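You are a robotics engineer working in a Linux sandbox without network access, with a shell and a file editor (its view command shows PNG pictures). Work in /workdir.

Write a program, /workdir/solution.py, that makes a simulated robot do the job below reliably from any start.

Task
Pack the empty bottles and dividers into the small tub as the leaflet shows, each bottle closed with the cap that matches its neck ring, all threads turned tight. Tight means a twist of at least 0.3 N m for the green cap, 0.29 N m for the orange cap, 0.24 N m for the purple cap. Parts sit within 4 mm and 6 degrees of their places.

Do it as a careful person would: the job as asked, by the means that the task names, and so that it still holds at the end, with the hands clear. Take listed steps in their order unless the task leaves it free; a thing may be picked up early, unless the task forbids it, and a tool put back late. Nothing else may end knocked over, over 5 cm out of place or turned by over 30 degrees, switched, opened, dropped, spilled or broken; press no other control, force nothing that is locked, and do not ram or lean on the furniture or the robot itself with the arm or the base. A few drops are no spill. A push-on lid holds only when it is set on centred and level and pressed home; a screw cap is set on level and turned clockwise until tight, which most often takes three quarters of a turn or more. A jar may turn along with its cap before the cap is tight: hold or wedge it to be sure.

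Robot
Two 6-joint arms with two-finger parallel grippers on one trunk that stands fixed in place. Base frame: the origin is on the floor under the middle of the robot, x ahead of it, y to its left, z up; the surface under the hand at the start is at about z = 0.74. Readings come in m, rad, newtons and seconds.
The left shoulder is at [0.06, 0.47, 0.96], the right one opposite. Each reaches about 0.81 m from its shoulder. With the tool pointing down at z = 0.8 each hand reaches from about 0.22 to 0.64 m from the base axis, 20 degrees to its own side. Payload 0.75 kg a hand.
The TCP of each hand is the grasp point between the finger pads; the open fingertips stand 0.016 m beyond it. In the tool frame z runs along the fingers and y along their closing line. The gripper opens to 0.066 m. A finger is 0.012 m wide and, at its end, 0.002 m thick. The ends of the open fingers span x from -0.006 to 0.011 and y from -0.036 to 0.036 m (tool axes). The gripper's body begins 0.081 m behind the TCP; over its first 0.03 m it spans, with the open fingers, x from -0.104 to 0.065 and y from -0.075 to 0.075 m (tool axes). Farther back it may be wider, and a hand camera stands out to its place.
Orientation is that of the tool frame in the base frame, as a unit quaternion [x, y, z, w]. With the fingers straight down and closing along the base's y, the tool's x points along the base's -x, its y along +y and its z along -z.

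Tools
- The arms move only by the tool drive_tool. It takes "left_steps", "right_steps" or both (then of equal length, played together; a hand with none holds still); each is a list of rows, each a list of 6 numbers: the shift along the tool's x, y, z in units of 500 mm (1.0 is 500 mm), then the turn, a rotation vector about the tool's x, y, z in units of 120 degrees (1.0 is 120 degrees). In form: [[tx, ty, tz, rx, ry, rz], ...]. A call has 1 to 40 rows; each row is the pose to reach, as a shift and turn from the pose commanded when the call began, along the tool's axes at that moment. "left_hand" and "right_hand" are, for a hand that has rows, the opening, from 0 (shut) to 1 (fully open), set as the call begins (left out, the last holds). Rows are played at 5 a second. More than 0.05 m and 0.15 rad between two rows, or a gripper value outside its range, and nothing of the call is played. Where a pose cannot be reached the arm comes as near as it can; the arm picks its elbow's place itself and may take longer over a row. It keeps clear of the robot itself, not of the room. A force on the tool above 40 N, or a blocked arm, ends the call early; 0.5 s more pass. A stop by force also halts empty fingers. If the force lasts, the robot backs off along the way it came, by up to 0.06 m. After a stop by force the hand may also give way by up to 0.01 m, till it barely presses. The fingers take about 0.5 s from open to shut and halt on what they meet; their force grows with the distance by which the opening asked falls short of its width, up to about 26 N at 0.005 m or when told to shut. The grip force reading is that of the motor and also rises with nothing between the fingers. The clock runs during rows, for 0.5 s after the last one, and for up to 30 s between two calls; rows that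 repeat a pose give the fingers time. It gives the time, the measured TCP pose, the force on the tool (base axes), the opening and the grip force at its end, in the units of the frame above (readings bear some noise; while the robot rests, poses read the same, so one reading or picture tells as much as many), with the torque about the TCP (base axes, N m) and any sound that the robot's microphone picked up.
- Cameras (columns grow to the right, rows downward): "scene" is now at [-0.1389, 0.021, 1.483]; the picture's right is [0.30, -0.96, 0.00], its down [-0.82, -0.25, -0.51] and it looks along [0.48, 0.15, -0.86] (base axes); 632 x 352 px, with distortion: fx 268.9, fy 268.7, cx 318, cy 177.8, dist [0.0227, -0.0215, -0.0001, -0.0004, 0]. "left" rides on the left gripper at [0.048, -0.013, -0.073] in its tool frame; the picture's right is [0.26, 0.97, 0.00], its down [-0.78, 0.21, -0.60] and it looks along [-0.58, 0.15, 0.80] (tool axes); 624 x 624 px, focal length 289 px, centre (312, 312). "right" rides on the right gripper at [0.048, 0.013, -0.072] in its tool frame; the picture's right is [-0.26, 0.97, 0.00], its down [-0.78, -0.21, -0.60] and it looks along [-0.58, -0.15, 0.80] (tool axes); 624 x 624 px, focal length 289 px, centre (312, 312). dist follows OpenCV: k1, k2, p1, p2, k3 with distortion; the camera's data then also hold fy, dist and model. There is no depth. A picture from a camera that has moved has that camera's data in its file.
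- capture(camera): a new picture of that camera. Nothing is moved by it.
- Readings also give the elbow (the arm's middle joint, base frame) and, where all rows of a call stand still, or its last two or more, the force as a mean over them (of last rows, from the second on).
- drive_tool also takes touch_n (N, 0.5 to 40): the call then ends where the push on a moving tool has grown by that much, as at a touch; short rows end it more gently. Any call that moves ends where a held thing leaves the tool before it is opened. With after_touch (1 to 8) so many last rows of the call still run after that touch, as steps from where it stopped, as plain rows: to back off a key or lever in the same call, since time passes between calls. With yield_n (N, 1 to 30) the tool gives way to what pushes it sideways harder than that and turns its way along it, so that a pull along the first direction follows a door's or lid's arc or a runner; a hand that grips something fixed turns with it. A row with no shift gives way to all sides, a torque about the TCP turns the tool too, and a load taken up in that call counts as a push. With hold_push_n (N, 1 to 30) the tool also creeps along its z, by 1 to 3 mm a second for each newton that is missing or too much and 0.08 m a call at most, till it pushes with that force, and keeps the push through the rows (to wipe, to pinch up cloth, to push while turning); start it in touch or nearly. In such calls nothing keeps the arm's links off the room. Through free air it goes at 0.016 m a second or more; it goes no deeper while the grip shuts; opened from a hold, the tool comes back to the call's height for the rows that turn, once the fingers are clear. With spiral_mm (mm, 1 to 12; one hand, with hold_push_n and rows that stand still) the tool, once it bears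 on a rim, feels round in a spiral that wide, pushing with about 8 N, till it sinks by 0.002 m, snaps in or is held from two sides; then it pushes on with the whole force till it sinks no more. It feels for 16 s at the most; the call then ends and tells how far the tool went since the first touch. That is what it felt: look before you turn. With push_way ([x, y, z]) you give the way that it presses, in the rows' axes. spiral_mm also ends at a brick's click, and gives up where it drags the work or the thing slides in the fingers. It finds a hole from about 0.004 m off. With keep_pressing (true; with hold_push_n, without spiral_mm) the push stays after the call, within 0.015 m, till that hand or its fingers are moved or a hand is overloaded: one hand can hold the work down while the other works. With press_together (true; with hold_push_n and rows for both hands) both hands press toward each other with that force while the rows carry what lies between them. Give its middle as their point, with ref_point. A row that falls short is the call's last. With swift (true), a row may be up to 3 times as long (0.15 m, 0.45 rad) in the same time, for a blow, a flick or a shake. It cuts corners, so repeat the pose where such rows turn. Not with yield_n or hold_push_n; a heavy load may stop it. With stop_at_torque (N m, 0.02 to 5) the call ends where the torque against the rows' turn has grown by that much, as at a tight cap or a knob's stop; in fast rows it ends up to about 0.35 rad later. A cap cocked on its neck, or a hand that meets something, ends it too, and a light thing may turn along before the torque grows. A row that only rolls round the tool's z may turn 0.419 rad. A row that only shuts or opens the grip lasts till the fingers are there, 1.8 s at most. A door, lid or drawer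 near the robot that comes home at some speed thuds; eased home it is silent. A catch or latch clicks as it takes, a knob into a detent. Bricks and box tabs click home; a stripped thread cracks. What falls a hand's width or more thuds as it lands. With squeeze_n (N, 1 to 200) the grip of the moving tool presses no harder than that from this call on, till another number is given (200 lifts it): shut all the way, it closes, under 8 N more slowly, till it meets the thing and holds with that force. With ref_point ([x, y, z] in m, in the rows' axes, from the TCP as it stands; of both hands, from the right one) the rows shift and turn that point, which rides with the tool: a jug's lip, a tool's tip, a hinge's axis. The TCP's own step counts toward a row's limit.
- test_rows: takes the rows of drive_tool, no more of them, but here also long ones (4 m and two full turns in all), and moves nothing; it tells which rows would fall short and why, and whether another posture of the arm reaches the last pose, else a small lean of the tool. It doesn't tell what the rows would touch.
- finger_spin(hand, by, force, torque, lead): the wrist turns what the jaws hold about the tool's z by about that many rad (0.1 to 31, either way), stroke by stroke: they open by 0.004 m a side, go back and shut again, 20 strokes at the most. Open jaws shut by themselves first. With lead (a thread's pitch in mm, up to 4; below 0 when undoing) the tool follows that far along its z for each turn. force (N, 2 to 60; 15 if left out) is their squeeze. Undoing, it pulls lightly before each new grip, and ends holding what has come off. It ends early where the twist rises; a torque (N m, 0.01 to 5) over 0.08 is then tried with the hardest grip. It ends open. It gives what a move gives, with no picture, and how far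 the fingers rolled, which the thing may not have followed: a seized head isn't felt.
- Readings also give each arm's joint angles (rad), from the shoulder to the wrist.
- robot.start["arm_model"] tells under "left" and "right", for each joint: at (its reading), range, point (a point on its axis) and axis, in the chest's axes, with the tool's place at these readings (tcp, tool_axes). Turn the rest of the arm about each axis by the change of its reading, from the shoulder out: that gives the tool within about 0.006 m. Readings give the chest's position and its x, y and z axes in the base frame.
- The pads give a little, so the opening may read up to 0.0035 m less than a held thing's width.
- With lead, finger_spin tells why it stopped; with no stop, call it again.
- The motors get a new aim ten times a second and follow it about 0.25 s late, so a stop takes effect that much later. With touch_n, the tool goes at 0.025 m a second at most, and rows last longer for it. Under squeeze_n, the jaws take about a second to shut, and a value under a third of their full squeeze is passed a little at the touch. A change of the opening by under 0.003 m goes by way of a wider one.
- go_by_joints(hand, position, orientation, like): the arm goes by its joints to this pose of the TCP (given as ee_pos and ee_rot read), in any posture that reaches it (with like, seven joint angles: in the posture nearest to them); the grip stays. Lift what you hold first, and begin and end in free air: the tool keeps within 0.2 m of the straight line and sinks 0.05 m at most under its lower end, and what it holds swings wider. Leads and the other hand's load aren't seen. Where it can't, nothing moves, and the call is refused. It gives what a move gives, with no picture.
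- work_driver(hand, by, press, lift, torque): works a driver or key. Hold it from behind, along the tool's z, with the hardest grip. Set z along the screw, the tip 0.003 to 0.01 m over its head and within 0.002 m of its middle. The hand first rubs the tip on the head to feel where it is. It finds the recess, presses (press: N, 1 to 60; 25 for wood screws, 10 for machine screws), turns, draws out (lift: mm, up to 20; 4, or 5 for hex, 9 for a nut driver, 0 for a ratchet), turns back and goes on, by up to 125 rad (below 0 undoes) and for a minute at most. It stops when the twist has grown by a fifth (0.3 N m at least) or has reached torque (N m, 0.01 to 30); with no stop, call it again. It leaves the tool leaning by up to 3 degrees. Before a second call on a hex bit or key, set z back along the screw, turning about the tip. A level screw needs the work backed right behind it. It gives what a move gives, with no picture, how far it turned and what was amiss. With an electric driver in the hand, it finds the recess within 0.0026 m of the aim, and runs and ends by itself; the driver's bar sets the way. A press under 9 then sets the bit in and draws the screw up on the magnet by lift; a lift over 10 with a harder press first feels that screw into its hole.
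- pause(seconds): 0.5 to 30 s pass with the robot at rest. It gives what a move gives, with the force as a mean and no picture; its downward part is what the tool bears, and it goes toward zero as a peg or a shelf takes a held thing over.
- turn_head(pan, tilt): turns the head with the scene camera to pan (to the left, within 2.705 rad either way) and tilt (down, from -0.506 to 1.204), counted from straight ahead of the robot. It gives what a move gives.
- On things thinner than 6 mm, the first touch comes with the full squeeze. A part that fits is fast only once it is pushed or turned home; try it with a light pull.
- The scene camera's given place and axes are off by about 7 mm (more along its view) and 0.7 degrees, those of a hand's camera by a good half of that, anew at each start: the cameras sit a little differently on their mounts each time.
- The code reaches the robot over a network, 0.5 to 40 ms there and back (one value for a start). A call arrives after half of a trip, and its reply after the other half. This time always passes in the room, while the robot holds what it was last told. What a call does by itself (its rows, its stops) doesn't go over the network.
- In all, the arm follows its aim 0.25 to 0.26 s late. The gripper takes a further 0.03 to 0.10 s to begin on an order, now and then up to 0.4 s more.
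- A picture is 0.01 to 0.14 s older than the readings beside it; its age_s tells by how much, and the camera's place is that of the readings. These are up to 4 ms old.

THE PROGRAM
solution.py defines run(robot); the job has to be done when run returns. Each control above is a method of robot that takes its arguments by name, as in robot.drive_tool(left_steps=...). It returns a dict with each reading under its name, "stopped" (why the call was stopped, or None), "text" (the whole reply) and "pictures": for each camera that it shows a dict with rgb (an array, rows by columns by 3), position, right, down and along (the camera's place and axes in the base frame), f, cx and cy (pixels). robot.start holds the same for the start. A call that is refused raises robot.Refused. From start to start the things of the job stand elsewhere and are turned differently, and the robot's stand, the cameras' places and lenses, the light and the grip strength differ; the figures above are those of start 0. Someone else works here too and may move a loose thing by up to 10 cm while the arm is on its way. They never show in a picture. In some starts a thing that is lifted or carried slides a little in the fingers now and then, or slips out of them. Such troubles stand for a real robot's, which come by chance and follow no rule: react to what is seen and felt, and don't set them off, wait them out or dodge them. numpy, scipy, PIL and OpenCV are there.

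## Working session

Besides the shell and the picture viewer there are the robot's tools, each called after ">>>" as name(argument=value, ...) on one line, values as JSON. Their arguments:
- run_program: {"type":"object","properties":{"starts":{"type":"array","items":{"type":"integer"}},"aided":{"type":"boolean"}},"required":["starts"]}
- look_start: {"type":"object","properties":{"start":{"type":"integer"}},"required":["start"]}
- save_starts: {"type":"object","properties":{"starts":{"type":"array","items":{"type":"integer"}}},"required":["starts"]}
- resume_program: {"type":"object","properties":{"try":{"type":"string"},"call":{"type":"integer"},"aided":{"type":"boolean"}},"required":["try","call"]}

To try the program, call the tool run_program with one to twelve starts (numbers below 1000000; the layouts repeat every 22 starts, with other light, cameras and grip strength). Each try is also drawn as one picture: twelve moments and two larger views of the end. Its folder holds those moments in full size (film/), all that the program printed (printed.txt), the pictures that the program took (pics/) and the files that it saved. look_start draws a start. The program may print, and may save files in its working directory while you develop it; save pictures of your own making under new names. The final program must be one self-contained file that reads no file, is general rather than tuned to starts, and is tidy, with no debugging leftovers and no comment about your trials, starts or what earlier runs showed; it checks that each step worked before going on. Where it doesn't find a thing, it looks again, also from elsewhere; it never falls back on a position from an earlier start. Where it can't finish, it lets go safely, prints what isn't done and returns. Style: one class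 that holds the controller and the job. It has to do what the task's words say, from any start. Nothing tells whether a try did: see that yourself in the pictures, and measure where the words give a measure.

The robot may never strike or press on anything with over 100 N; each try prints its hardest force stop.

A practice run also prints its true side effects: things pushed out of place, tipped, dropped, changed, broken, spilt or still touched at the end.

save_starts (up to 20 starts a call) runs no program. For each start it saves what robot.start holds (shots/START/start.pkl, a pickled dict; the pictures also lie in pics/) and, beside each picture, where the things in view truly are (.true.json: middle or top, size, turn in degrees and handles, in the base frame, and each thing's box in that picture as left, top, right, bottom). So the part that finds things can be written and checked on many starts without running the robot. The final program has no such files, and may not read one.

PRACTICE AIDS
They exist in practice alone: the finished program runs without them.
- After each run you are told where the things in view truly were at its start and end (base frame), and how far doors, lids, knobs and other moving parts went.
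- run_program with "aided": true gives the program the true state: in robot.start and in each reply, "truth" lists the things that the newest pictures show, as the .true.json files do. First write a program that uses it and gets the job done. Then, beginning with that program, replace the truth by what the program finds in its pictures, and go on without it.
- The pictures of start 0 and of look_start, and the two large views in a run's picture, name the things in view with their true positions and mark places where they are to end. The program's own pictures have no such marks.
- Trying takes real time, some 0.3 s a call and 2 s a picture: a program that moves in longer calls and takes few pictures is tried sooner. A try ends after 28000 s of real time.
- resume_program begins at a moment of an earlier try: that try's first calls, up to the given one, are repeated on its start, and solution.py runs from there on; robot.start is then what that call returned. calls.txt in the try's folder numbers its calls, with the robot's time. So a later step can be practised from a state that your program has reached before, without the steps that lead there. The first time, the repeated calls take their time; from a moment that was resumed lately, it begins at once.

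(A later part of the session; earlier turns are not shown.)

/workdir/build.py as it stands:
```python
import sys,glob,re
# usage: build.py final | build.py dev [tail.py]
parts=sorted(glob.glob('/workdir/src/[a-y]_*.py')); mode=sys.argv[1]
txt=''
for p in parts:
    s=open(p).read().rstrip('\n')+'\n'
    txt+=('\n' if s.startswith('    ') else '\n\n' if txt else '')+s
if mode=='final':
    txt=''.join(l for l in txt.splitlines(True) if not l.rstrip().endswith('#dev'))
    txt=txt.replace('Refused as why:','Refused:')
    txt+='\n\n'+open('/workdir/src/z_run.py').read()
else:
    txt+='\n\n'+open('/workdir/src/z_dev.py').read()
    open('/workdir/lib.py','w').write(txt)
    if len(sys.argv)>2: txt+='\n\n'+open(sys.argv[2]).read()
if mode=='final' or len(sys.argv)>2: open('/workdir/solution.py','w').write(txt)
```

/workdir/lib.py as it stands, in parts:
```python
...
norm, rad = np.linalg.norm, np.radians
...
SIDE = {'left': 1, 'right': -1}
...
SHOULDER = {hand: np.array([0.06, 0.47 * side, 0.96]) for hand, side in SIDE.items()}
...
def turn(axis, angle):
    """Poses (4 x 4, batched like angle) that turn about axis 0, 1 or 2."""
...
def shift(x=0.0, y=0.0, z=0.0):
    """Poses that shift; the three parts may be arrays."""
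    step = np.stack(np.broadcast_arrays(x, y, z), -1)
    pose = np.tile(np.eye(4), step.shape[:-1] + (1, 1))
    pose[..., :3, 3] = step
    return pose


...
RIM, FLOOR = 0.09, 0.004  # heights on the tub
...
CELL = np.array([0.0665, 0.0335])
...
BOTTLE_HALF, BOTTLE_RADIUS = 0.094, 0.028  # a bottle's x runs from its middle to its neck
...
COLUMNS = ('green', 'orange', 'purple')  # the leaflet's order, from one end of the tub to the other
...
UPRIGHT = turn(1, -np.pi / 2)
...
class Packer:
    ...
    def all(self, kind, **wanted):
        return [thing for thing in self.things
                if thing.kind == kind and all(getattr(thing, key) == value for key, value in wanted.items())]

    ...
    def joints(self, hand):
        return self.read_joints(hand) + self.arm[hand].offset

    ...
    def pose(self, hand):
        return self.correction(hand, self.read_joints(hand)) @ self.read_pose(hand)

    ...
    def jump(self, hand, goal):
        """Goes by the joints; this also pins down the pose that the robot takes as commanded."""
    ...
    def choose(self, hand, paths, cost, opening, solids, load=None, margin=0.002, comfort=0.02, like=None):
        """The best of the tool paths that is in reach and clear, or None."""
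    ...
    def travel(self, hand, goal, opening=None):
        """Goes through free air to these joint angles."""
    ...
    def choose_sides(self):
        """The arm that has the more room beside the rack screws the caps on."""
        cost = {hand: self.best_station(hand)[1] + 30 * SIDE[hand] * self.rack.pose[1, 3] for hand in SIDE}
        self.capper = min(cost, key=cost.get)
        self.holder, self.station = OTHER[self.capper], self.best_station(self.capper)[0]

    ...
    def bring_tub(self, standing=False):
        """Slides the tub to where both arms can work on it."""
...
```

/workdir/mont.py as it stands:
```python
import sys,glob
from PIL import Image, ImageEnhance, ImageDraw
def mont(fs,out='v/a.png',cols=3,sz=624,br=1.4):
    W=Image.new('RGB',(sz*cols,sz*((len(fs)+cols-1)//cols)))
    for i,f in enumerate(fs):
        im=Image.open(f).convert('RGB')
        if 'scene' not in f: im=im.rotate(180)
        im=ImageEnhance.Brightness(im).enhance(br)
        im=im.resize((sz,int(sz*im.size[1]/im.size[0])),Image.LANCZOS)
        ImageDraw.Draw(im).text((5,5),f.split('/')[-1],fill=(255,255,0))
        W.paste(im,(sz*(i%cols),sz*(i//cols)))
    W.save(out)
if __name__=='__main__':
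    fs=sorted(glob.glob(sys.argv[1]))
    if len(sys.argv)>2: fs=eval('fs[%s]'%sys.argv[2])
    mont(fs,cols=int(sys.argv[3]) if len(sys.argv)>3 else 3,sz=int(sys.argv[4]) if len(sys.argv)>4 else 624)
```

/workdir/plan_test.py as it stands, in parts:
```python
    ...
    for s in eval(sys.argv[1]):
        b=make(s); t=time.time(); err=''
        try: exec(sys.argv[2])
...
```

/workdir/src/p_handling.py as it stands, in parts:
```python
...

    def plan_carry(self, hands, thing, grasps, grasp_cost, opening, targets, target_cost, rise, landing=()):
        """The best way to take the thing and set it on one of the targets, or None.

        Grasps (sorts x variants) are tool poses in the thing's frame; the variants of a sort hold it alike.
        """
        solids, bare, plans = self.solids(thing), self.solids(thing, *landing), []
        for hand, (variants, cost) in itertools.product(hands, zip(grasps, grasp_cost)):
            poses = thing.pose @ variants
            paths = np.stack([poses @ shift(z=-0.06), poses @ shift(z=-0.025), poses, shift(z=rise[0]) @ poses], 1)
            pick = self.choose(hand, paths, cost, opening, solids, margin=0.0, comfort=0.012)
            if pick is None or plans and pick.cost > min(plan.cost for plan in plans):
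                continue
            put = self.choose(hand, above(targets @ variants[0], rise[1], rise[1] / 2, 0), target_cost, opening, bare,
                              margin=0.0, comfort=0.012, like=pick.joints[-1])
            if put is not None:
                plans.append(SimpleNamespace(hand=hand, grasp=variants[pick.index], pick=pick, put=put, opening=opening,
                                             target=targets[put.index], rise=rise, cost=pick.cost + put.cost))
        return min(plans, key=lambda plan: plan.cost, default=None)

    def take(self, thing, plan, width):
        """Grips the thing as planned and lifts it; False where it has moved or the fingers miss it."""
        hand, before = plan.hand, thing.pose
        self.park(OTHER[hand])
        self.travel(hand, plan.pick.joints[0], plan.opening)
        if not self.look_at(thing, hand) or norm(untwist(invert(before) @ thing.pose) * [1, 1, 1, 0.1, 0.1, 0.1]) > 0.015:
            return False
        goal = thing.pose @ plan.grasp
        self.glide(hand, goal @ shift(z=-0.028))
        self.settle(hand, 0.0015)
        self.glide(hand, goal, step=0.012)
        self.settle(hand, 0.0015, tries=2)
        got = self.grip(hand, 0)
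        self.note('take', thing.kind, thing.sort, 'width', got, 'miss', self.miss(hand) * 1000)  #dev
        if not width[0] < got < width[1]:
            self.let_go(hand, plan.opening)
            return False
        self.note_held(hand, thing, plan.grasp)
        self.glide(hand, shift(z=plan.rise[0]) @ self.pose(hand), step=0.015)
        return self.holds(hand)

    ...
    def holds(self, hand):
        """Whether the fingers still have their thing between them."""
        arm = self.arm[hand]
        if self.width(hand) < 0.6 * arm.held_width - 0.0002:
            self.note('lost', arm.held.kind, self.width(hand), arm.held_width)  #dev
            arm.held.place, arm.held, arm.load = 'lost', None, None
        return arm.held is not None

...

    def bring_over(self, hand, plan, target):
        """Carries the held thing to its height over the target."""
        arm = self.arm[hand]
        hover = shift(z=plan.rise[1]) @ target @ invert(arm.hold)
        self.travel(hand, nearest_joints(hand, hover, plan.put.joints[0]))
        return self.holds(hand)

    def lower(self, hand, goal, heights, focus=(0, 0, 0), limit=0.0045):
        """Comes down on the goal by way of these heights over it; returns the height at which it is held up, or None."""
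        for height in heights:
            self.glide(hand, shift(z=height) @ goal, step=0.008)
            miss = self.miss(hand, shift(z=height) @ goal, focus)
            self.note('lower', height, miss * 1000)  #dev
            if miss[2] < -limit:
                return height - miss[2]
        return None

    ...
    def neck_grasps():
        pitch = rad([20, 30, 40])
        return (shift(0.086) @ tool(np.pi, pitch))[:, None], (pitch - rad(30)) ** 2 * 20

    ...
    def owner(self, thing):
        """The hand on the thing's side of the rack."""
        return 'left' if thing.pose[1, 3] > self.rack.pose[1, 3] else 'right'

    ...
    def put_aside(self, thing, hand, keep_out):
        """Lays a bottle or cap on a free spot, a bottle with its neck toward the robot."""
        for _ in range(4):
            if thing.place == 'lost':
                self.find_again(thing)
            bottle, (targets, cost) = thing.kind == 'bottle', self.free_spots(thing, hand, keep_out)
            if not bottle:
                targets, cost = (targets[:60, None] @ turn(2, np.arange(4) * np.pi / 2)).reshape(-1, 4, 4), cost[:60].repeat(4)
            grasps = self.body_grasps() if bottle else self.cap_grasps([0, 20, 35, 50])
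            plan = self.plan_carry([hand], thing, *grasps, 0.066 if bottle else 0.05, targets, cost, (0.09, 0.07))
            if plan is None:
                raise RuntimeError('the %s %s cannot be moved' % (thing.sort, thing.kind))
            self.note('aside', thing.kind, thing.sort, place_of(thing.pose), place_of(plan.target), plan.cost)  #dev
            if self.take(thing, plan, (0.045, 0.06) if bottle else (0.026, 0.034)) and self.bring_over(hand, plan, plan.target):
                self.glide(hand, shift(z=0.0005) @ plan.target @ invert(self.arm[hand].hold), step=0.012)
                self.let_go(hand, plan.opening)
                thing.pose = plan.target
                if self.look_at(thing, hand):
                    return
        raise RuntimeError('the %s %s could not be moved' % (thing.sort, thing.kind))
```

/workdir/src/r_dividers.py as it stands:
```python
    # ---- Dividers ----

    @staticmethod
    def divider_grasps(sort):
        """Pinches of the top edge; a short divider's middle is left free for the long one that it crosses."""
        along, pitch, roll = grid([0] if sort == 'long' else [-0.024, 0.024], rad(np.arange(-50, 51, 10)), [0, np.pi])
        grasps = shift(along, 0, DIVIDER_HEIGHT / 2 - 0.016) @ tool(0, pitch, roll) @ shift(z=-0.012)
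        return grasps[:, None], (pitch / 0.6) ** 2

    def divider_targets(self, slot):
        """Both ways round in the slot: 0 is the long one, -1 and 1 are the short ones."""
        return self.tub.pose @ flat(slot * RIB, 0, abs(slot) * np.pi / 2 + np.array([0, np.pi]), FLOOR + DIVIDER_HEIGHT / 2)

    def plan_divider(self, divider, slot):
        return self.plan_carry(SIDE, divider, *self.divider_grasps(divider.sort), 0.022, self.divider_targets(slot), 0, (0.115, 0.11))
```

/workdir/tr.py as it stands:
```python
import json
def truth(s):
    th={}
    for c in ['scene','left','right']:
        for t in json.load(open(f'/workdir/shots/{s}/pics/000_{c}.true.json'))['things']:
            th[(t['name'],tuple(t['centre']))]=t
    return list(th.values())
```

```bash
cd /workdir && for s in 0 9; do sed -n '/checkpoint tub/,$p' runs/016_start$s/out.txt | sed 's/truth  long divider//' | cut -c1-170; done; sed -n 1,20p runs/016_start9/trace.txt | cut -c1-100
```

```text
[71 t=139.4] checkpoint tub call 71
[71 t=139.4] right [[ 0.766   0.     -0.6428  0.0077]
 [ 0.     -1.      0.      0.    ]
 [-0.6428 -0.     -0.766   0.0412]
 [ 0.      0.      0.      1.    ]]
[78 t=149.3] take divider long width 0.0029 miss [ 1.4666  0.1111 -0.7546  0.0787  0.6631 -1.476 ]
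[80 t=151.9] shot 1 right lifted
[80 t=151.9] ({'name': 'long divider', 'centre': [0.393, 0.102, 0.911], 'size': [0.189, 0.004, 0.096], 'yaw': -103.0, 'tilt': 0, 'foot_top_z': [0.862, 0.959]}, array([ 1.
[83 t=155.4] shot 2 right hover
[84 t=155.4] shot 3 scene 
[84 t=155.4] checkpoint hover call 84
[85 t=156.7] === offset 0 0 settled 0.0007 [ 0.1113 -0.2721  0.1266  1.1214 -0.7568 -7.295 ]
[85 t=156.7]  [0.375, -0.175, 0.885] yaw -153.0 tilt 0 in tub [ -0.9   0.5 145. ] tub [ 0.376  -0.175  27.0001]
[85 t=156.7] [-0.9249 -0.3261 -0.8733]
[86 t=158.2] lower 0.076 [-0.1987 -0.9467  0.1608  1.313  -1.787  -3.3637]
[86 t=158.2]  [0.375, -0.175, 0.867] yaw -153.0 tilt 0 in tub [ -0.9   0.5 127. ] tub [ 0.376  -0.175  27.0001]
[86 t=158.2] [-1.2843 -1.0099 -0.8391]
[87 t=159.8] lower 0.055 [ 0.0942 -1.8067  0.0477 -1.4625 -1.5164 -4.9451]
[87 t=159.8]  [0.375, -0.175, 0.846] yaw -153.0 tilt 0 in tub [  0.  -0. 106.] tub [ 0.375  -0.175  27.0001]
[87 t=159.8] [-0.9788 -1.7367 -0.9522]
[88 t=159.8] shot 4 right 0 0
[92 t=165.0] === offset 2 0 settled 0.0007 [ 0.2383 -0.21   -0.9211 -0.9225  0.3556  3.1329]
[92 t=165.0]  [0.375, -0.175, 0.886] yaw -153.0 tilt 0 in tub [  0.9  -0.5 146. ] tub [ 0.374  -0.175  27.0001]
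[92 t=165.0] [-0.5266 -1.0737 -0.9211]
[93 t=166.6] lower 0.076 [-0.1317 -1.3293  0.1359  1.9693  0.4004 -0.6908]
[93 t=166.6]  [0.375, -0.174, 0.867] yaw -153.0 tilt 0 in tub [  0.   0. 127.] tub [ 0.375  -0.174  27.0001]
[93 t=166.6] [-0.8944 -1.3318 -0.864 ]
[94 t=168.1] lower 0.055 [-0.7954 -1.9176 -0.8941  0.2895  1.0571  0.2171]
[94 t=168.1]  [0.375, -0.174, 0.847] yaw -153.0 tilt 0 in tub [  0.   0. 107.] tub [ 0.375  -0.174  27.0001]
[94 t=168.1] [-1.5267 -1.8395 -0.894 ]
[95 t=168.1] shot 5 right 2 0
[103 t=177.0] === offset -2 0 settled 0.002 [-1.2147  0.3947 -2.1624 -1.5222  4.1913  7.6767]
[103 t=177.0]  [0.371, -0.177, 0.888] yaw -153.0 tilt 0 in tub [ -2.7  -0.9 148. ] tub [ 0.373  -0.175  27.0001]
[103 t=177.0] [-1.2312 -0.625  -0.1619]
[104 t=178.6] lower 0.076 [-0.2583 -0.887  -0.2883 -2.5713  3.682   1.814 ]
[104 t=178.6]  [0.37, -0.177, 0.868] yaw -153.0 tilt 1 in tub [  0.  -0. 128.] tub [ 0.37   -0.177  27.0001]
[104 t=178.6] [-1.2995 -1.8558 -0.2878]
[105 t=180.1] lower 0.055 [ 0.9071 -1.3106 -0.5737 -2.3183  0.8927 -5.4241]
[105 t=180.1]  [0.368, -0.177, 0.847] yaw -153.0 tilt 1 in tub [ -0.9   0.5 107. ] tub [ 0.369  -0.177  27.0001]
[105 t=180.1] [-2.2683 -2.2912 -0.5735]
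[106 t=180.1] shot 6 right -2 0
[108 t=183.2] === offset 3.5 0 settled 0.0007 [-0.2621 -0.0843  0.6779  1.0809  3.3034 -4.5802]
[108 t=183.2]  [0.368, -0.178, 0.885] yaw -153.0 tilt 1 in tub [  1.8  -0.9 145. ] tub [ 0.366  -0.178  27.0001]
[108 t=183.2] [-1.222  -1.7248 -0.3218]
[109 t=184.8] lower 0.076 [ 0.563  -1.579   0.2898 -0.2092 -4.243  -4.3185]
[109 t=184.8]  [0.367, -0.176, 0.867] yaw -153.0 tilt 2 in tub [  1.8   1.3 127. ] tub [ 0.366  -0.178  27.0001]
[109 t=184.8] [-1.7592 -1.1584 -0.7097]
[110 t=186.3] lower 0.055 [ 1.2768 -1.1386  0.8482 -4.1232 -2.2832 -3.9417]
[110 t=186.3]  [0.366, -0.177, 0.846] yaw -153.0 tilt 2 in tub [  0.5   0.9 106. ] tub [ 0.366  -0.178  27.0001]
[110 t=186.3] [-1.9517 -1.5299 -0.1513]
[111 t=186.3] shot 7 right 3.5 0
[119 t=195.4] === offset -3.5 0 settled 0.0011 [-0.3898 -0.9526  0.2944 -1.1329  0.2537  3.0148]
[119 t=195.4]  [0.359, -0.181, 0.885] yaw -153.0 tilt 2 in tub [ -4.5   0.  145. ] tub [ 0.363  -0.179  27.0001]
[119 t=195.4] [-1.259  -1.3093 -0.7056]
[120 t=196.9] lower 0.076 [-3.8722 -3.824  -4.5279 -7.9159  6.9327 -3.9768]
[120 t=196.9]  [0.36, -0.179, 0.872] yaw -153.0 tilt 4 in tub [ -2.7   1.4 132. ] tub [ 0.363  -0.179  27.0001]
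[120 t=196.9] [-3.4217 -1.8544 -0.5252]
[121 t=198.7] lower 0.055 [ -2.5271  -4.1222  -4.7468 -10.2541   4.8364   0.936 ]
[121 t=198.7]  [0.354, -0.182, 0.852] yaw -153.0 tilt 16 in tub [  3.6   2.7 112. ] tub [ 0.352  -0.186  26.0001]
[121 t=198.7] [-8.1762 -5.0412  0.2563]
[122 t=198.7] shot 8 right -3.5 0
[128 t=205.6] === offset 0 0 settled 0.0005 [ 0.1937 -0.1901  0.2768  3.2953  0.5084 -3.6472]
[128 t=205.6]  [0.343, -0.19, 0.886] yaw -154.0 tilt 16 in tub [ -9.8   0.4 146. ] tub [ 0.352  -0.186  26.0001]
[128 t=205.6] [-8.7816 -4.3482  0.2771]
[129 t=207.2] lower 0.076 [ 1.2853 -0.8418  0.4596  2.6379 -2.179  -2.9159]
[129 t=207.2]  [0.342, -0.19, 0.868] yaw -154.0 tilt 17 in tub [-10.7   0.8 128. ] tub [ 0.352  -0.186  26.0001]
[129 t=207.2] [-8.8191 -4.9685  0.4599]
[130 t=208.8] lower 0.055 [-1.2984 -2.3283 -3.0192 -7.2681  4.6139  3.9759]
[130 t=208.8]  [0.343, -0.189, 0.851] yaw -154.0 tilt 19 in tub [ -9.4   1.2 111. ] tub [ 0.352  -0.186  26.0001]
[130 t=208.8] [-10.0763  -4.9798   0.9825]
[131 t=208.8] shot 9 right 0 0
[132 t=210.8] cpu 6.1065
[43 t=87.8] checkpoint tub call 43
[43 t=87.8] right [[ 0.766   0.     -0.6428  0.0077]
 [ 0.     -1.      0.      0.    ]
 [-0.6428 -0.     -0.766   0.0412]
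 [ 0.      0.      0.      1.    ]]
[48 t=96.0] take divider long width 0.0028 miss [-0.5442 -0.505   1.7479  1.8178  4.518   5.4712]
[50 t=98.6] shot 1 right lifted
[50 t=98.6] ({'name': 'long divider', 'centre': [0.373, 0.089, 0.911], 'size': [0.189, 0.004, 0.096], 'yaw': -88.0, 'tilt': 0, 'foot_top_z': [0.863, 0.959]}, array([-1.18
[54 t=103.5] shot 2 right hover
[55 t=103.5] shot 3 scene 
[55 t=103.5] checkpoint hover call 55
[61 t=109.5] === offset 0 0 settled 0.0004 [ 0.049   0.2862 -0.2433  1.0804 -2.0484 -1.9597]
[61 t=109.5]  [0.37, -0.167, 0.885] yaw -154.0 tilt 0 in tub [ -0.4  -0.9 145. ] tub [ 0.37   -0.166  26.0001]
[61 t=109.5] [-0.0493 -0.7658 -1.2432]
[62 t=111.0] lower 0.076 [ 0.1738 -1.482  -0.4108 -1.1452 -2.3027  0.3758]
[62 t=111.0]  [0.37, -0.165, 0.868] yaw -154.0 tilt 0 in tub [  0.4   0.9 128. ] tub [ 0.37   -0.166  26.0001]
[62 t=111.0] [ 0.0633 -0.427  -0.4106]
[63 t=112.6] lower 0.055 [-0.4459 -1.7572 -0.2953 -4.2751  2.256   0.0754]
[63 t=112.6]  [0.37, -0.165, 0.847] yaw -154.0 tilt 0 in tub [  0.4   0.9 107. ] tub [ 0.37   -0.166  26.0001]
[63 t=112.6] [-0.3376 -0.552  -0.2948]
[64 t=112.6] shot 4 right 0 0
[70 t=119.8] === offset 0 2 settled 0.0007 [ 0.1875 -0.3231 -0.7968 -2.3925  1.9927 -0.8238]
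[70 t=119.8]  [0.369, -0.165, 0.886] yaw -154.0 tilt 0 in tub [ -0.5   1.3 146. ] tub [ 0.37   -0.166  26.0001]
[70 t=119.8] [ 0.1598 -1.0059 -0.7966]
[71 t=121.3] lower 0.076 [-0.868  -1.1491 -0.8541 -4.0264  1.7557 -0.3741]
[71 t=121.3]  [0.37, -0.164, 0.868] yaw -154.0 tilt 0 in tub [  0.9   1.8 128. ] tub [ 0.37   -0.166  26.0001]
[71 t=121.3] [ 0.093  -0.7535 -0.8536]
[72 t=122.9] lower 0.055 [-1.2358 -0.6483  0.1749 -2.9909  4.75    0.9339]
[72 t=122.9]  [0.37, -0.164, 0.847] yaw -154.0 tilt 1 in tub [  0.4   0.9 107. ] tub [ 0.37   -0.165  26.0001]
[72 t=122.9] [-0.131  -0.3024  0.1757]
[73 t=122.9] shot 5 right 0 2
[80 t=130.9] === offset 0 -2 settled 0.0007 [0.216  0.1926 1.039  1.8733 0.2742 0.7794]
[80 t=130.9]  [0.37, -0.168, 0.884] yaw -154.0 tilt 0 in tub [ -1.3  -2.7 144. ] tub [ 0.37   -0.165  26.0001]
[80 t=130.9] [-0.6476 -1.0998 -0.9609]
[81 t=132.5] lower 0.076 [-1.3047  0.2131  0.3791  0.7541  0.7402 -1.087 ]
[81 t=132.5]  [0.372, -0.167, 0.867] yaw -154.0 tilt 0 in tub [  0.9  -2.7 127. ] tub [ 0.37   -0.165  26.0001]
[81 t=132.5] [-0.1459 -0.0255 -0.6209]
[82 t=134.1] lower 0.055 [ -2.1258  -3.7586  -5.97    -7.1853  12.75   -11.0047]
[82 t=134.1]  [0.374, -0.163, 0.853] yaw -154.0 tilt 5 in tub [ -2.7  -0.9 113. ] tub [ 0.376  -0.161  27.0001]
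[82 t=134.1] [1.6075 0.3872 0.0351]
[83 t=134.1] shot 6 right 0 -2
[89 t=141.0] === offset 0 4 settled 0.0007 [0.2634 0.5152 0.5113 3.4078 0.2832 0.8049]
[89 t=141.0]  [0.375, -0.159, 0.885] yaw -152.0 tilt 5 in tub [  1.4   2.6 145. ] tub [ 0.375  -0.162  28.0001]
[89 t=141.0] [ 2.1548 -0.1801 -0.4884]
[90 t=142.5] lower 0.076 [-1.4634  0.0268 -1.8676 -0.424   4.4953 -1.7799]
[90 t=142.5]  [0.376, -0.158, 0.87] yaw -152.0 tilt 5 in tub [  2.8   3.1 130. ] tub [ 0.375  -0.162  28.0001]
[90 t=142.5] [1.6302 0.5156 0.1329]
[91 t=144.1] lower 0.055 [-1.2346 -2.1296 -3.9552 -9.0036  7.4471 -3.9572]
[91 t=144.1]  [0.38, -0.154, 0.853] yaw -152.0 tilt 15 in tub [ -2.6   3.6 113. ] tub [ 0.384  -0.156  28.0001]
[91 t=144.1] [5.9998 2.7714 2.0481]
[92 t=144.1] shot 7 right 0 4
[97 t=150.1] === offset 0 -4 settled 0.0007 [ 0.0924  0.5271 -0.7004  1.7738  1.1558 -2.5291]
[97 t=150.1]  [0.391, -0.158, 0.888] yaw -152.0 tilt 16 in tub [  6.6  -4.6 148. ] tub [ 0.383  -0.157  28.0001]
[97 t=150.1] [6.2701 2.9739 1.2997]
[98 t=151.7] lower 0.076 [-0.3234 -1.1196 -0.6923 -0.4109 -0.9801 -5.1239]
[98 t=151.7]  [0.391, -0.156, 0.871] yaw -152.0 tilt 15 in tub [  7.5  -2.9 131. ] tub [ 0.383  -0.157  28.0001]
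[98 t=151.7] [5.7516 3.4318 2.3078]
[99 t=153.2] lower 0.055 [-2.2935 -2.6229 -4.0462 -8.3795  8.1268 -5.8418]
[99 t=153.2]  [0.393, -0.155, 0.853] yaw -152.0 tilt 17 in tub [  7.5  -2.9 113. ] tub [ 0.385  -0.156  28.0001]
[99 t=153.2] [6.2175 3.3123 1.9571]
[100 t=153.2] shot 8 right 0 -4
[104 t=158.3] === offset 0 0 settled 0.0004 [-0.1268 -0.1127  0.0822  1.6096  0.9362  4.2542]
[104 t=158.3]  [0.392, -0.153, 0.888] yaw -152.0 tilt 17 in tub [  7.6  -0.6 148. ] tub [ 0.385  -0.156  28.0001]
[104 t=158.3] [6.918  2.8099 2.0823]
[105 t=159.8] lower 0.076 [-0.5944  0.5105  0.0359 -1.0633  0.9119  1.9046]
[105 t=159.8]  [0.392, -0.153, 0.87] yaw -152.0 tilt 17 in tub [  7.6  -0.6 130. ] tub [ 0.385  -0.156  28.0001]
[105 t=159.8] [6.4495 3.5615 2.0359]
[106 t=161.5] lower 0.055 [-0.9326 -0.6259 -2.3045 -3.1728  5.0607 -0.0532]
[106 t=161.5]  [0.393, -0.152, 0.852] yaw -152.0 tilt 18 in tub [  8.1   0.1 112. ] tub [ 0.386  -0.156  29.0001]
[106 t=161.5] [7.3104 3.5264 2.6964]
[107 t=161.5] shot 9 right 0 0
[108 t=163.5] cpu 4.4945
1 0.9 l joints [0.3053 0.179  1.1258] [-0.1 -0.2 -1.2  2.8  3.3 -1. ] F [6.0, -7.4, 4.1] T [0.14, 0.
2 1.8 r joints [ 0.3339 -0.114   1.0865] [-0.1  0.4 -2.3 -3.   4.7  1.7] F [8.0, 10.4, 5.4] T [-0.22
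3 5.7 l  [0.271  0.4992 1.0376] [-1.   0.8  2.4  2.9  2.1 -2.5] F [8.8, 0.0, 5.4] T [-0.09, 0.38, 0.
4 8.5 r  [ 0.5046 -0.127   0.8283] [-3.5  1.1  0.6 -2.6  2.5  1.8] F [3.9, 3.5, 4.1] T [-0.13, 0.31,
5 9.8 r  [ 0.511  -0.1268  0.7967] [-1.6  1.9  1.3  0.3 -3.2 -1.8] F [-13.6, -10.9, 2.7] T [-0.21, 0
6 10.8 r  [ 0.5126 -0.126   0.7986] [-3.3  1.2 -0.7 -4.6  4.4 -0.3] F [-1.3, -1.6, -7.4] T [0.11, -0
7 11.7 r  [ 0.5083 -0.1245  0.7987] [ 1.  -0.4 -0.7  0.5  2.8 -5.7] F [15.7, 12.6, -5.0] T [0.02, 0.
8 13.2 r  [ 0.517  -0.1249  0.7708] [-0.5  0.9  0.1  0.2 -1.2 -1.7] F [-13.9, -10.8, 3.9] T [-0.18, 
9 14.8 r  [ 0.519  -0.1247  0.7711] [-2.5  0.7 -0.2 -0.9  4.8  4.3] F [-7.8, -7.5, 2.0] T [0.06, 0.0
10 17.1 r  [ 0.5186 -0.1254  0.862 ] [ 0.4  0.7 -0.9  2.4 -0.6  5.7] F [-2.7, -3.0, -7.3] T [0.15, -
11 20.1 r  [ 0.5513 -0.3003  0.922 ] [ 0.5 -0.4 -0.4  0.8  3.  -3.4] F [18.3, 8.1, -1.3] T [0.08, -0
12 23.2 r  [ 0.5508 -0.4564  0.8415] [ 0.3 -0.4 -0.4 -0.   1.7  0.9] F [-19.4, -0.9, -0.7] T [-0.02,
13 25.4 r  [ 0.5506 -0.456   0.7707] [ 0.5 -0.9  0.9 -1.5 -2.7 -2.2] F [-2.7, -0.2, 3.9] T [0.04, 0.
14 26.9 r  [ 0.5499 -0.4563  0.7691] [ 1.2 -0.6  2.5 -1.  -4.6 -2.2] F [-11.7, 0.2, 4.1] T [0.02, -0
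15 28.6 r  [ 0.5607 -0.4515  0.8345] [ 0.5 -0.7 -2.  -3.2  1.2 -4.6] F [-4.8, -0.4, -5.6] T [-0.04, 
16 31.1 r  [ 0.45   -0.3185  0.8924] [-2.5 -0.2 -1.8 -4.9  3.9  1.3] F [12.6, 4.8, -0.4] T [-0.2, 0.
17 33.1 r  [ 0.3044 -0.2587  0.8183] [-0.4 -1.3  0.2 -3.7  2.8  3.2] F [8.2, 8.1, -4.6] T [-0.28, 0.
18 34.4 r  [ 0.3052 -0.2584  0.7857] [-1.2 -1.6  0.8 -3.5  2.9  3.4] F [2.3, 2.5, 5.7] T [-0.22, 0.2
19 35.4 r  [ 0.3033 -0.2604  0.7861] [ 0.7  0.4  0.4  0.1 -1.9 -5.4] F [8.3, 7.7, -6.1] T [-0.26, 0.
20 36.9 r  [ 0.3037 -0.2602  0.7583] [ 0.3  0.2  0.2  0.3 -1.7  2. ] F [-0.1, -0.2, 4.3] T [-0.21, 0
```

```bash
cd /workdir
ls runs/016_start9/pics | head -20; python3 mont.py 'runs/016_start9/pics/*_right.png' '0:6' 3 624
```

```text
000_left.json
000_left.png
000_right.json
000_right.png
000_scene.json
000_scene.png
065_right.json
065_right.png
070_right.json
070_right.png
071_scene.json
071_scene.png
081_right.json
081_right.png
092_right.json
092_right.png
103_right.json
103_right.png
113_right.json
113_right.png
```

View /workdir/v/a.png

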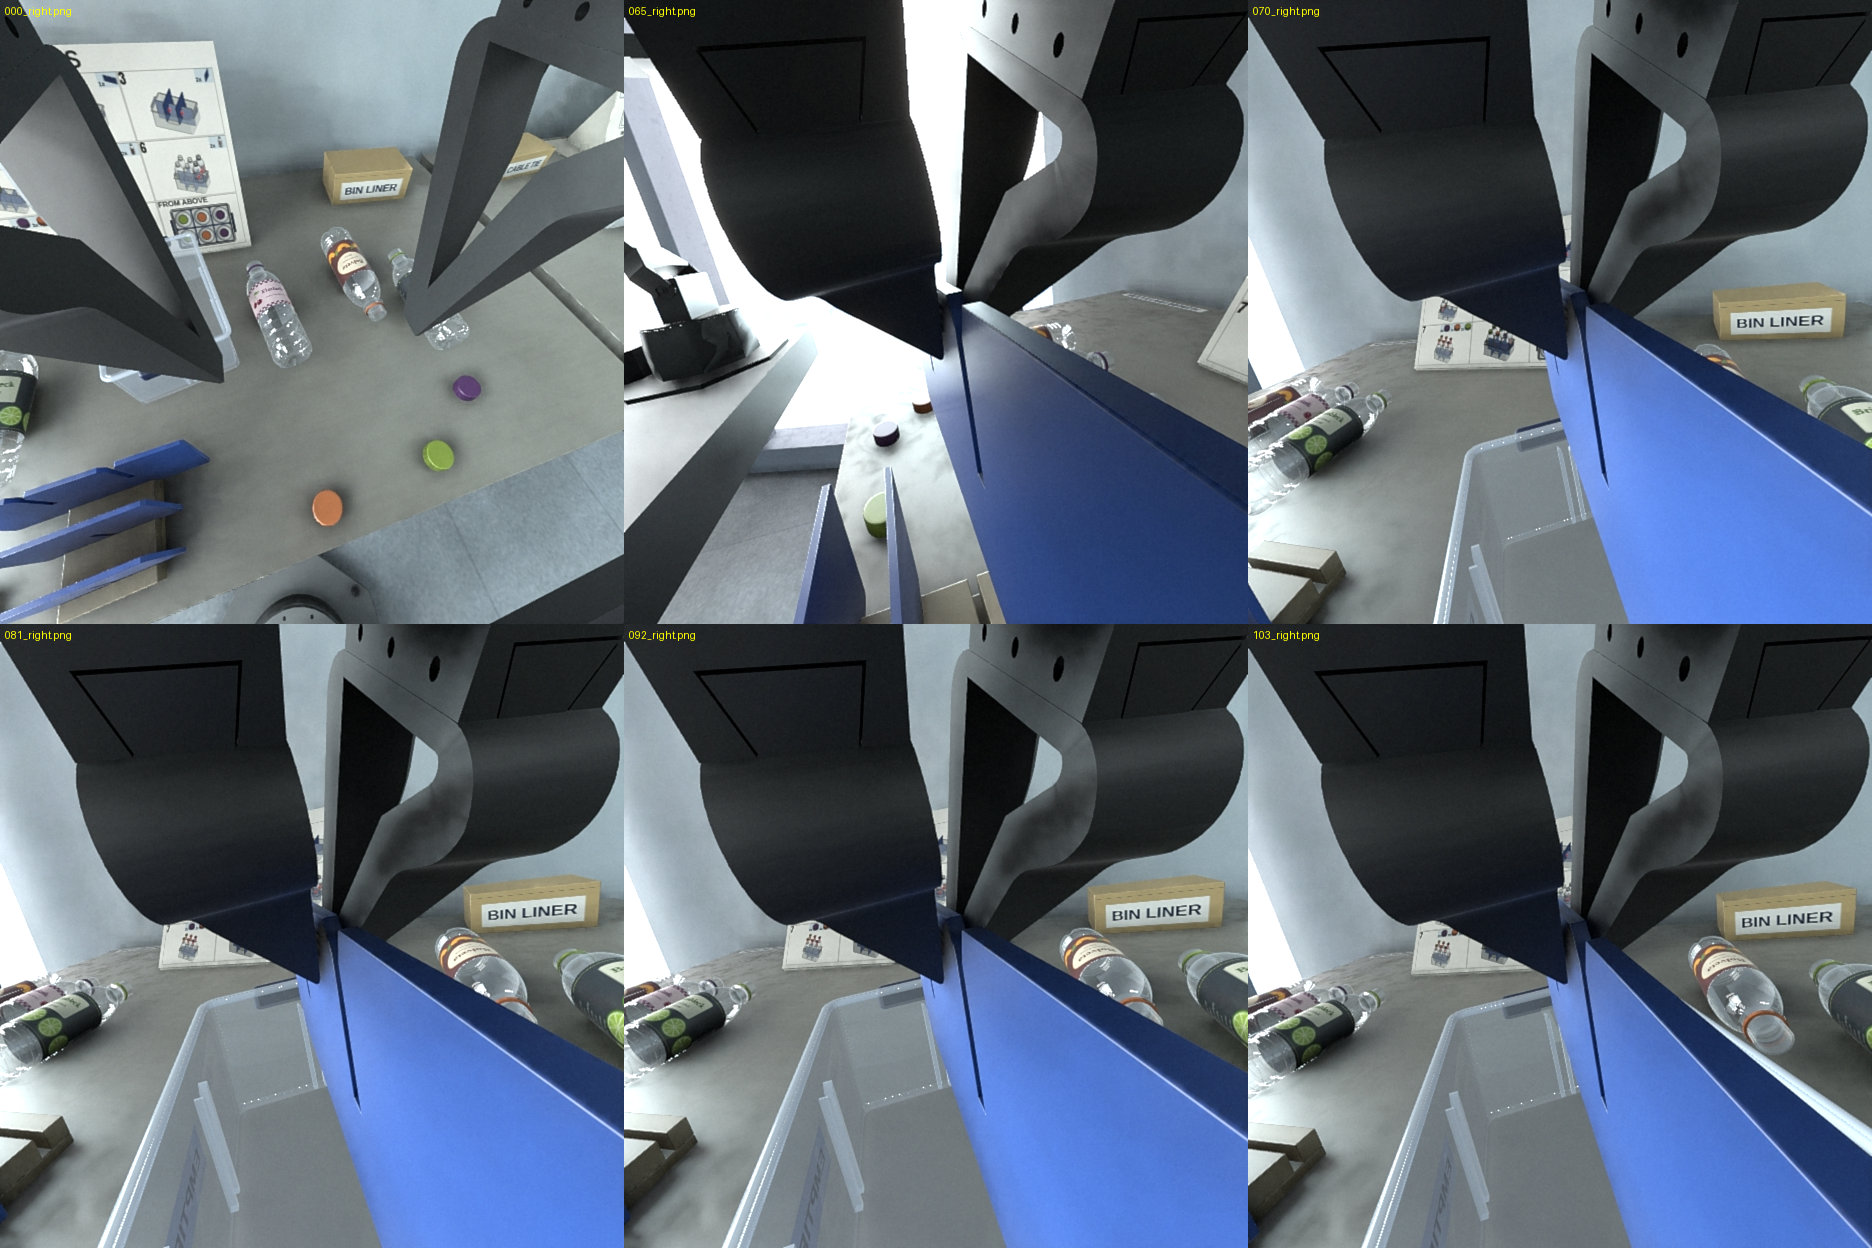

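```bash
cd /workdir && sed -n '40,52p' runs/016_start9/calls.txt; python3 - <<'EOF'
p='src/p_handling.py'; s=open(p).read()
old=s[s.index("    def plan_carry"):s.index("    def take(")]
new='''    def plan_carry(self, hands, thing, grasps, grasp_cost, opening, rise, targets, target_cost, landing):
        """The best way to take the thing and set it on one of the targets, or None.

        Grasps (sorts x variants) are tool poses in the thing's frame; the variants of a sort hold it alike.
        The landing lists the shifts from the target that the thing passes on its way down.
        """
        solids, plans, landing = self.solids(thing), [], shift(*np.vstack([landing, np.zeros(3)]).T)
        for hand, (variants, cost) in itertools.product(hands, zip(grasps, grasp_cost)):
            poses = thing.pose @ variants
            paths = np.stack([poses @ shift(z=-0.06), poses @ shift(z=-0.025), poses, shift(z=rise) @ poses], 1)
            pick = self.choose(hand, paths, cost, opening, solids, margin=0.0, comfort=0.012)
            if pick is None or plans and pick.cost > min(plan.cost for plan in plans):
                continue
            put = self.choose(hand, landing @ (targets @ variants[0])[:, None], target_cost, opening, solids,
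                              margin=0.0, comfort=0.012, like=pick.joints[-1])
            if put is not None:
                plans.append(SimpleNamespace(hand=hand, grasp=variants[pick.index], pick=pick, put=put, opening=opening,
                                             rise=rise, target=targets[put.index], cost=pick.cost + put.cost))
        return min(plans, key=lambda plan: plan.cost, default=None)

'''
s=s.replace(old,new).replace("plan.rise[0]","plan.rise")
old=s[s.index("    def bring_over"):s.index("    def lower(")]
s=s.replace(old,'''    def bring_over(self, plan):
        """Carries the held thing to where its landing begins."""
        self.travel(plan.hand, plan.put.joints[0])
        return self.holds(plan.hand)

''')
s=s.replace("0.066 if bottle else 0.05, targets, cost, (0.09, 0.07))","0.066 if bottle else 0.05, 0.09, targets, cost, [0.07 * Z])")
s=s.replace("self.bring_over(hand, plan, plan.target)","self.bring_over(plan)")
open(p,'w').write(s)
p='src/r_dividers.py'; s=open(p).read()
s=s.replace("""        return self.plan_carry(SIDE, divider, *self.divider_grasps(divider.sort), 0.022, self.divider_targets(slot), 0, (0.115, 0.11))""",
"""        return self.plan_carry(SIDE, divider, *self.divider_grasps(divider.sort), 0.022, 0.115,
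                               self.divider_targets(slot), 0, [0.125 * Z, 0.06 * Z])""")
open(p,'w').write(s)
EOF
cat > src/s_bottles.py <<'EOF'
    # ---- Bottles ----

    def cell(self, colour, row):
        """Where a bottle stands in the tub's frame."""
        return shift((COLUMNS.index(colour) - 1) * CELL[0], row * CELL[1], FLOOR + BOTTLE_HALF)

    def row_of(self, hand):
        """The row of cells on the hand's side."""
        return 1 if (SHOULDER[hand] - self.tub.pose[:3, 3]) @ self.tub.pose[:3, 1] > 0 else -1

    def plan_bottle(self, bottle, hand):
        row = self.row_of(self.holder) * (1 if hand == self.holder else -1)
        targets = self.tub.pose @ self.cell(bottle.sort, row) @ turn(2, rad(np.arange(0, 360, 10))) @ UPRIGHT
        landing = [0.075 * row * self.tub.pose[:3, 1] + 0.125 * Z, 0.11 * Z, 0.05 * Z]
        return self.plan_carry([hand], bottle, *self.neck_grasps(), 0.046, 0.13, targets, 0, landing)
EOF
cat > t/p3.py <<'EOF'
b.choose_sides(); b.bring_tub(True)
out=''
for d,slot in zip(sorted(b.all('divider'),key=lambda d:-d.pose[0,3]),(0,1,-1)):
    d.pose=b.divider_targets(slot)[0]; d.place='tub'
for c in COLUMNS:
    for t in b.all('bottle',sort=c):
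        h=b.owner(t); p=b.plan_bottle(t,h); out+=f' | {c[0]}{h[0]}'
        if p is None:
            out+=' turn'; b.put_aside(t,h,[]); p=b.plan_bottle(t,h)
        if p is None: out+=' NONE'; t.place='hand'; continue
        out+=f' {p.pick.cost:.1f} {p.put.cost:.1f}'
        t.pose=p.target; t.place='tub'
print(out)
EOF
python3 build.py dev && OMP_NUM_THREADS=1 python3 plan_test.py 'range(10)' "$(cat t/p3.py)" | cut -c1-190
```

```text
40 77.6 s drive_tool
41 84.5 s drive_tool
42 86.1 s drive_tool
43 87.8 s drive_tool
44 89.7 s drive_tool
45 91.6 s drive_tool
46 93.0 s drive_tool
47 94.5 s drive_tool
48 96.0 s drive_tool
49 98.6 s drive_tool
50 98.6 s capture
51 100.6 s drive_tool
52 102.6 s drive_tool
 | gl turn 1.8 1.3 | gr turn NONE | or 1.6 0.4 | ol 4.2 0.8 | pl turn 1.5 1.6 | pr 0.9 1.0Traceback (most recent call last):
  File "/workdir/plan_test.py", line 49, in <module>
    print(s,b.capper,b.station,'calls',b.calls,'t',round(b.state['clock']),'cpu',round(time.time()-t),err)
                                                                                       ~~~~~~~~~~~^~
TypeError: unsupported operand type(s) for -: 'float' and 'types.SimpleNamespace'
```

```bash
cd /workdir && sed -i 's/t=time.time(); err/t00=time.time(); err/; s/time.time()-t),err/time.time()-t00),err/' plan_test.py && OMP_NUM_THREADS=1 python3 plan_test.py 'range(12)' "$(cat t/p3.py)" | cut -c1-190
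```

```text
 | gl turn 1.8 1.3 | gr turn NONE | or 1.6 0.4 | ol 4.2 0.8 | pl turn 1.5 1.6 | pr 0.9 1.0
0 right [ 0.375  -0.175   0.4538] calls 97 t 199 cpu 4 
1 right [ 0.415  -0.185   0.5061] calls 12 t 24 cpu 1 the purple bottle cannot be moved
 | gl turn 1.6 0.5 | gr turn NONE | or 1.6 0.4 | ol 1.8 0.7 | pl turn 2.1 0.6 | pr 0.9 1.1
2 right [ 0.385  -0.175   0.4538] calls 90 t 182 cpu 2 
 | gl 0.4 0.6 | gr turn 0.9 1.1 | or 1.7 0.6 | ol 1.6 0.6 | pl 1.4 1.2 | pr turn 1.3 2.0
3 left [0.39   0.18   2.6878] calls 84 t 165 cpu 2 
 | gl 1.1 0.6 | gr turn 1.3 0.5 | or 5.3 0.7 | ol 5.7 0.5 | pl 1.6 0.8 | pr turn 1.1 1.4
4 left [0.38   0.175  2.6878] calls 84 t 170 cpu 3 
 | gl turn 1.7 1.2 | gr turn 1.5 0.4 | or 1.4 0.4 | ol 1.9 1.8 | pl turn 2.5 1.7 | pr 1.0 0.5
5 right [ 0.41   -0.195   0.5061] calls 94 t 200 cpu 3 
 | gl turn 1.5 0.4 | gr turn 1.5 0.4 | or 4.1 0.8 | ol 1.7 0.4 | pl 0.9 0.6 | pr turn 1.8 1.3
6 left [0.38   0.175  2.6878] calls 116 t 248 cpu 3 
 | gl 1.9 0.5 | gr turn 1.1 1.2 | or 1.3 0.7 | ol 2.4 0.5 | pl 4.4 0.4 | pr turn 1.2 1.1
7 left [0.37   0.18   2.6878] calls 73 t 152 cpu 2 
 | gl 0.4 0.6 | gr turn 1.1 1.3 | or 1.3 0.6 | ol 1.3 0.6 | pl 1.4 1.1 | pr turn 1.0 1.5
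8 left [0.385  0.175  2.6878] calls 82 t 169 cpu 3 
 | gl turn 1.1 0.9 | gr turn 1.1 0.7 | or 1.2 0.5 | ol 3.8 0.7 | pl turn 2.1 1.2 | pr 1.4 1.1
9 right [ 0.37   -0.165   0.4538] calls 74 t 153 cpu 4 
 | gl turn 1.5 0.5 | gr turn 1.6 0.4 | or turn 1.5 0.5 | ol 2.1 0.6 | pl turn 2.1 0.5 | pr 0.9 0.9
10 right [ 0.37   -0.165   0.4538] calls 91 t 187 cpu 4 
 | gl turn 1.5 0.7 | gr turn 1.8 0.4 | or 1.8 0.6 | ol 1.1 1.0 | pl turn 1.7 1.0 | pr turn 1.4 0.5
11 right [ 0.385  -0.18    0.4538] calls 101 t 217 cpu 3 
```

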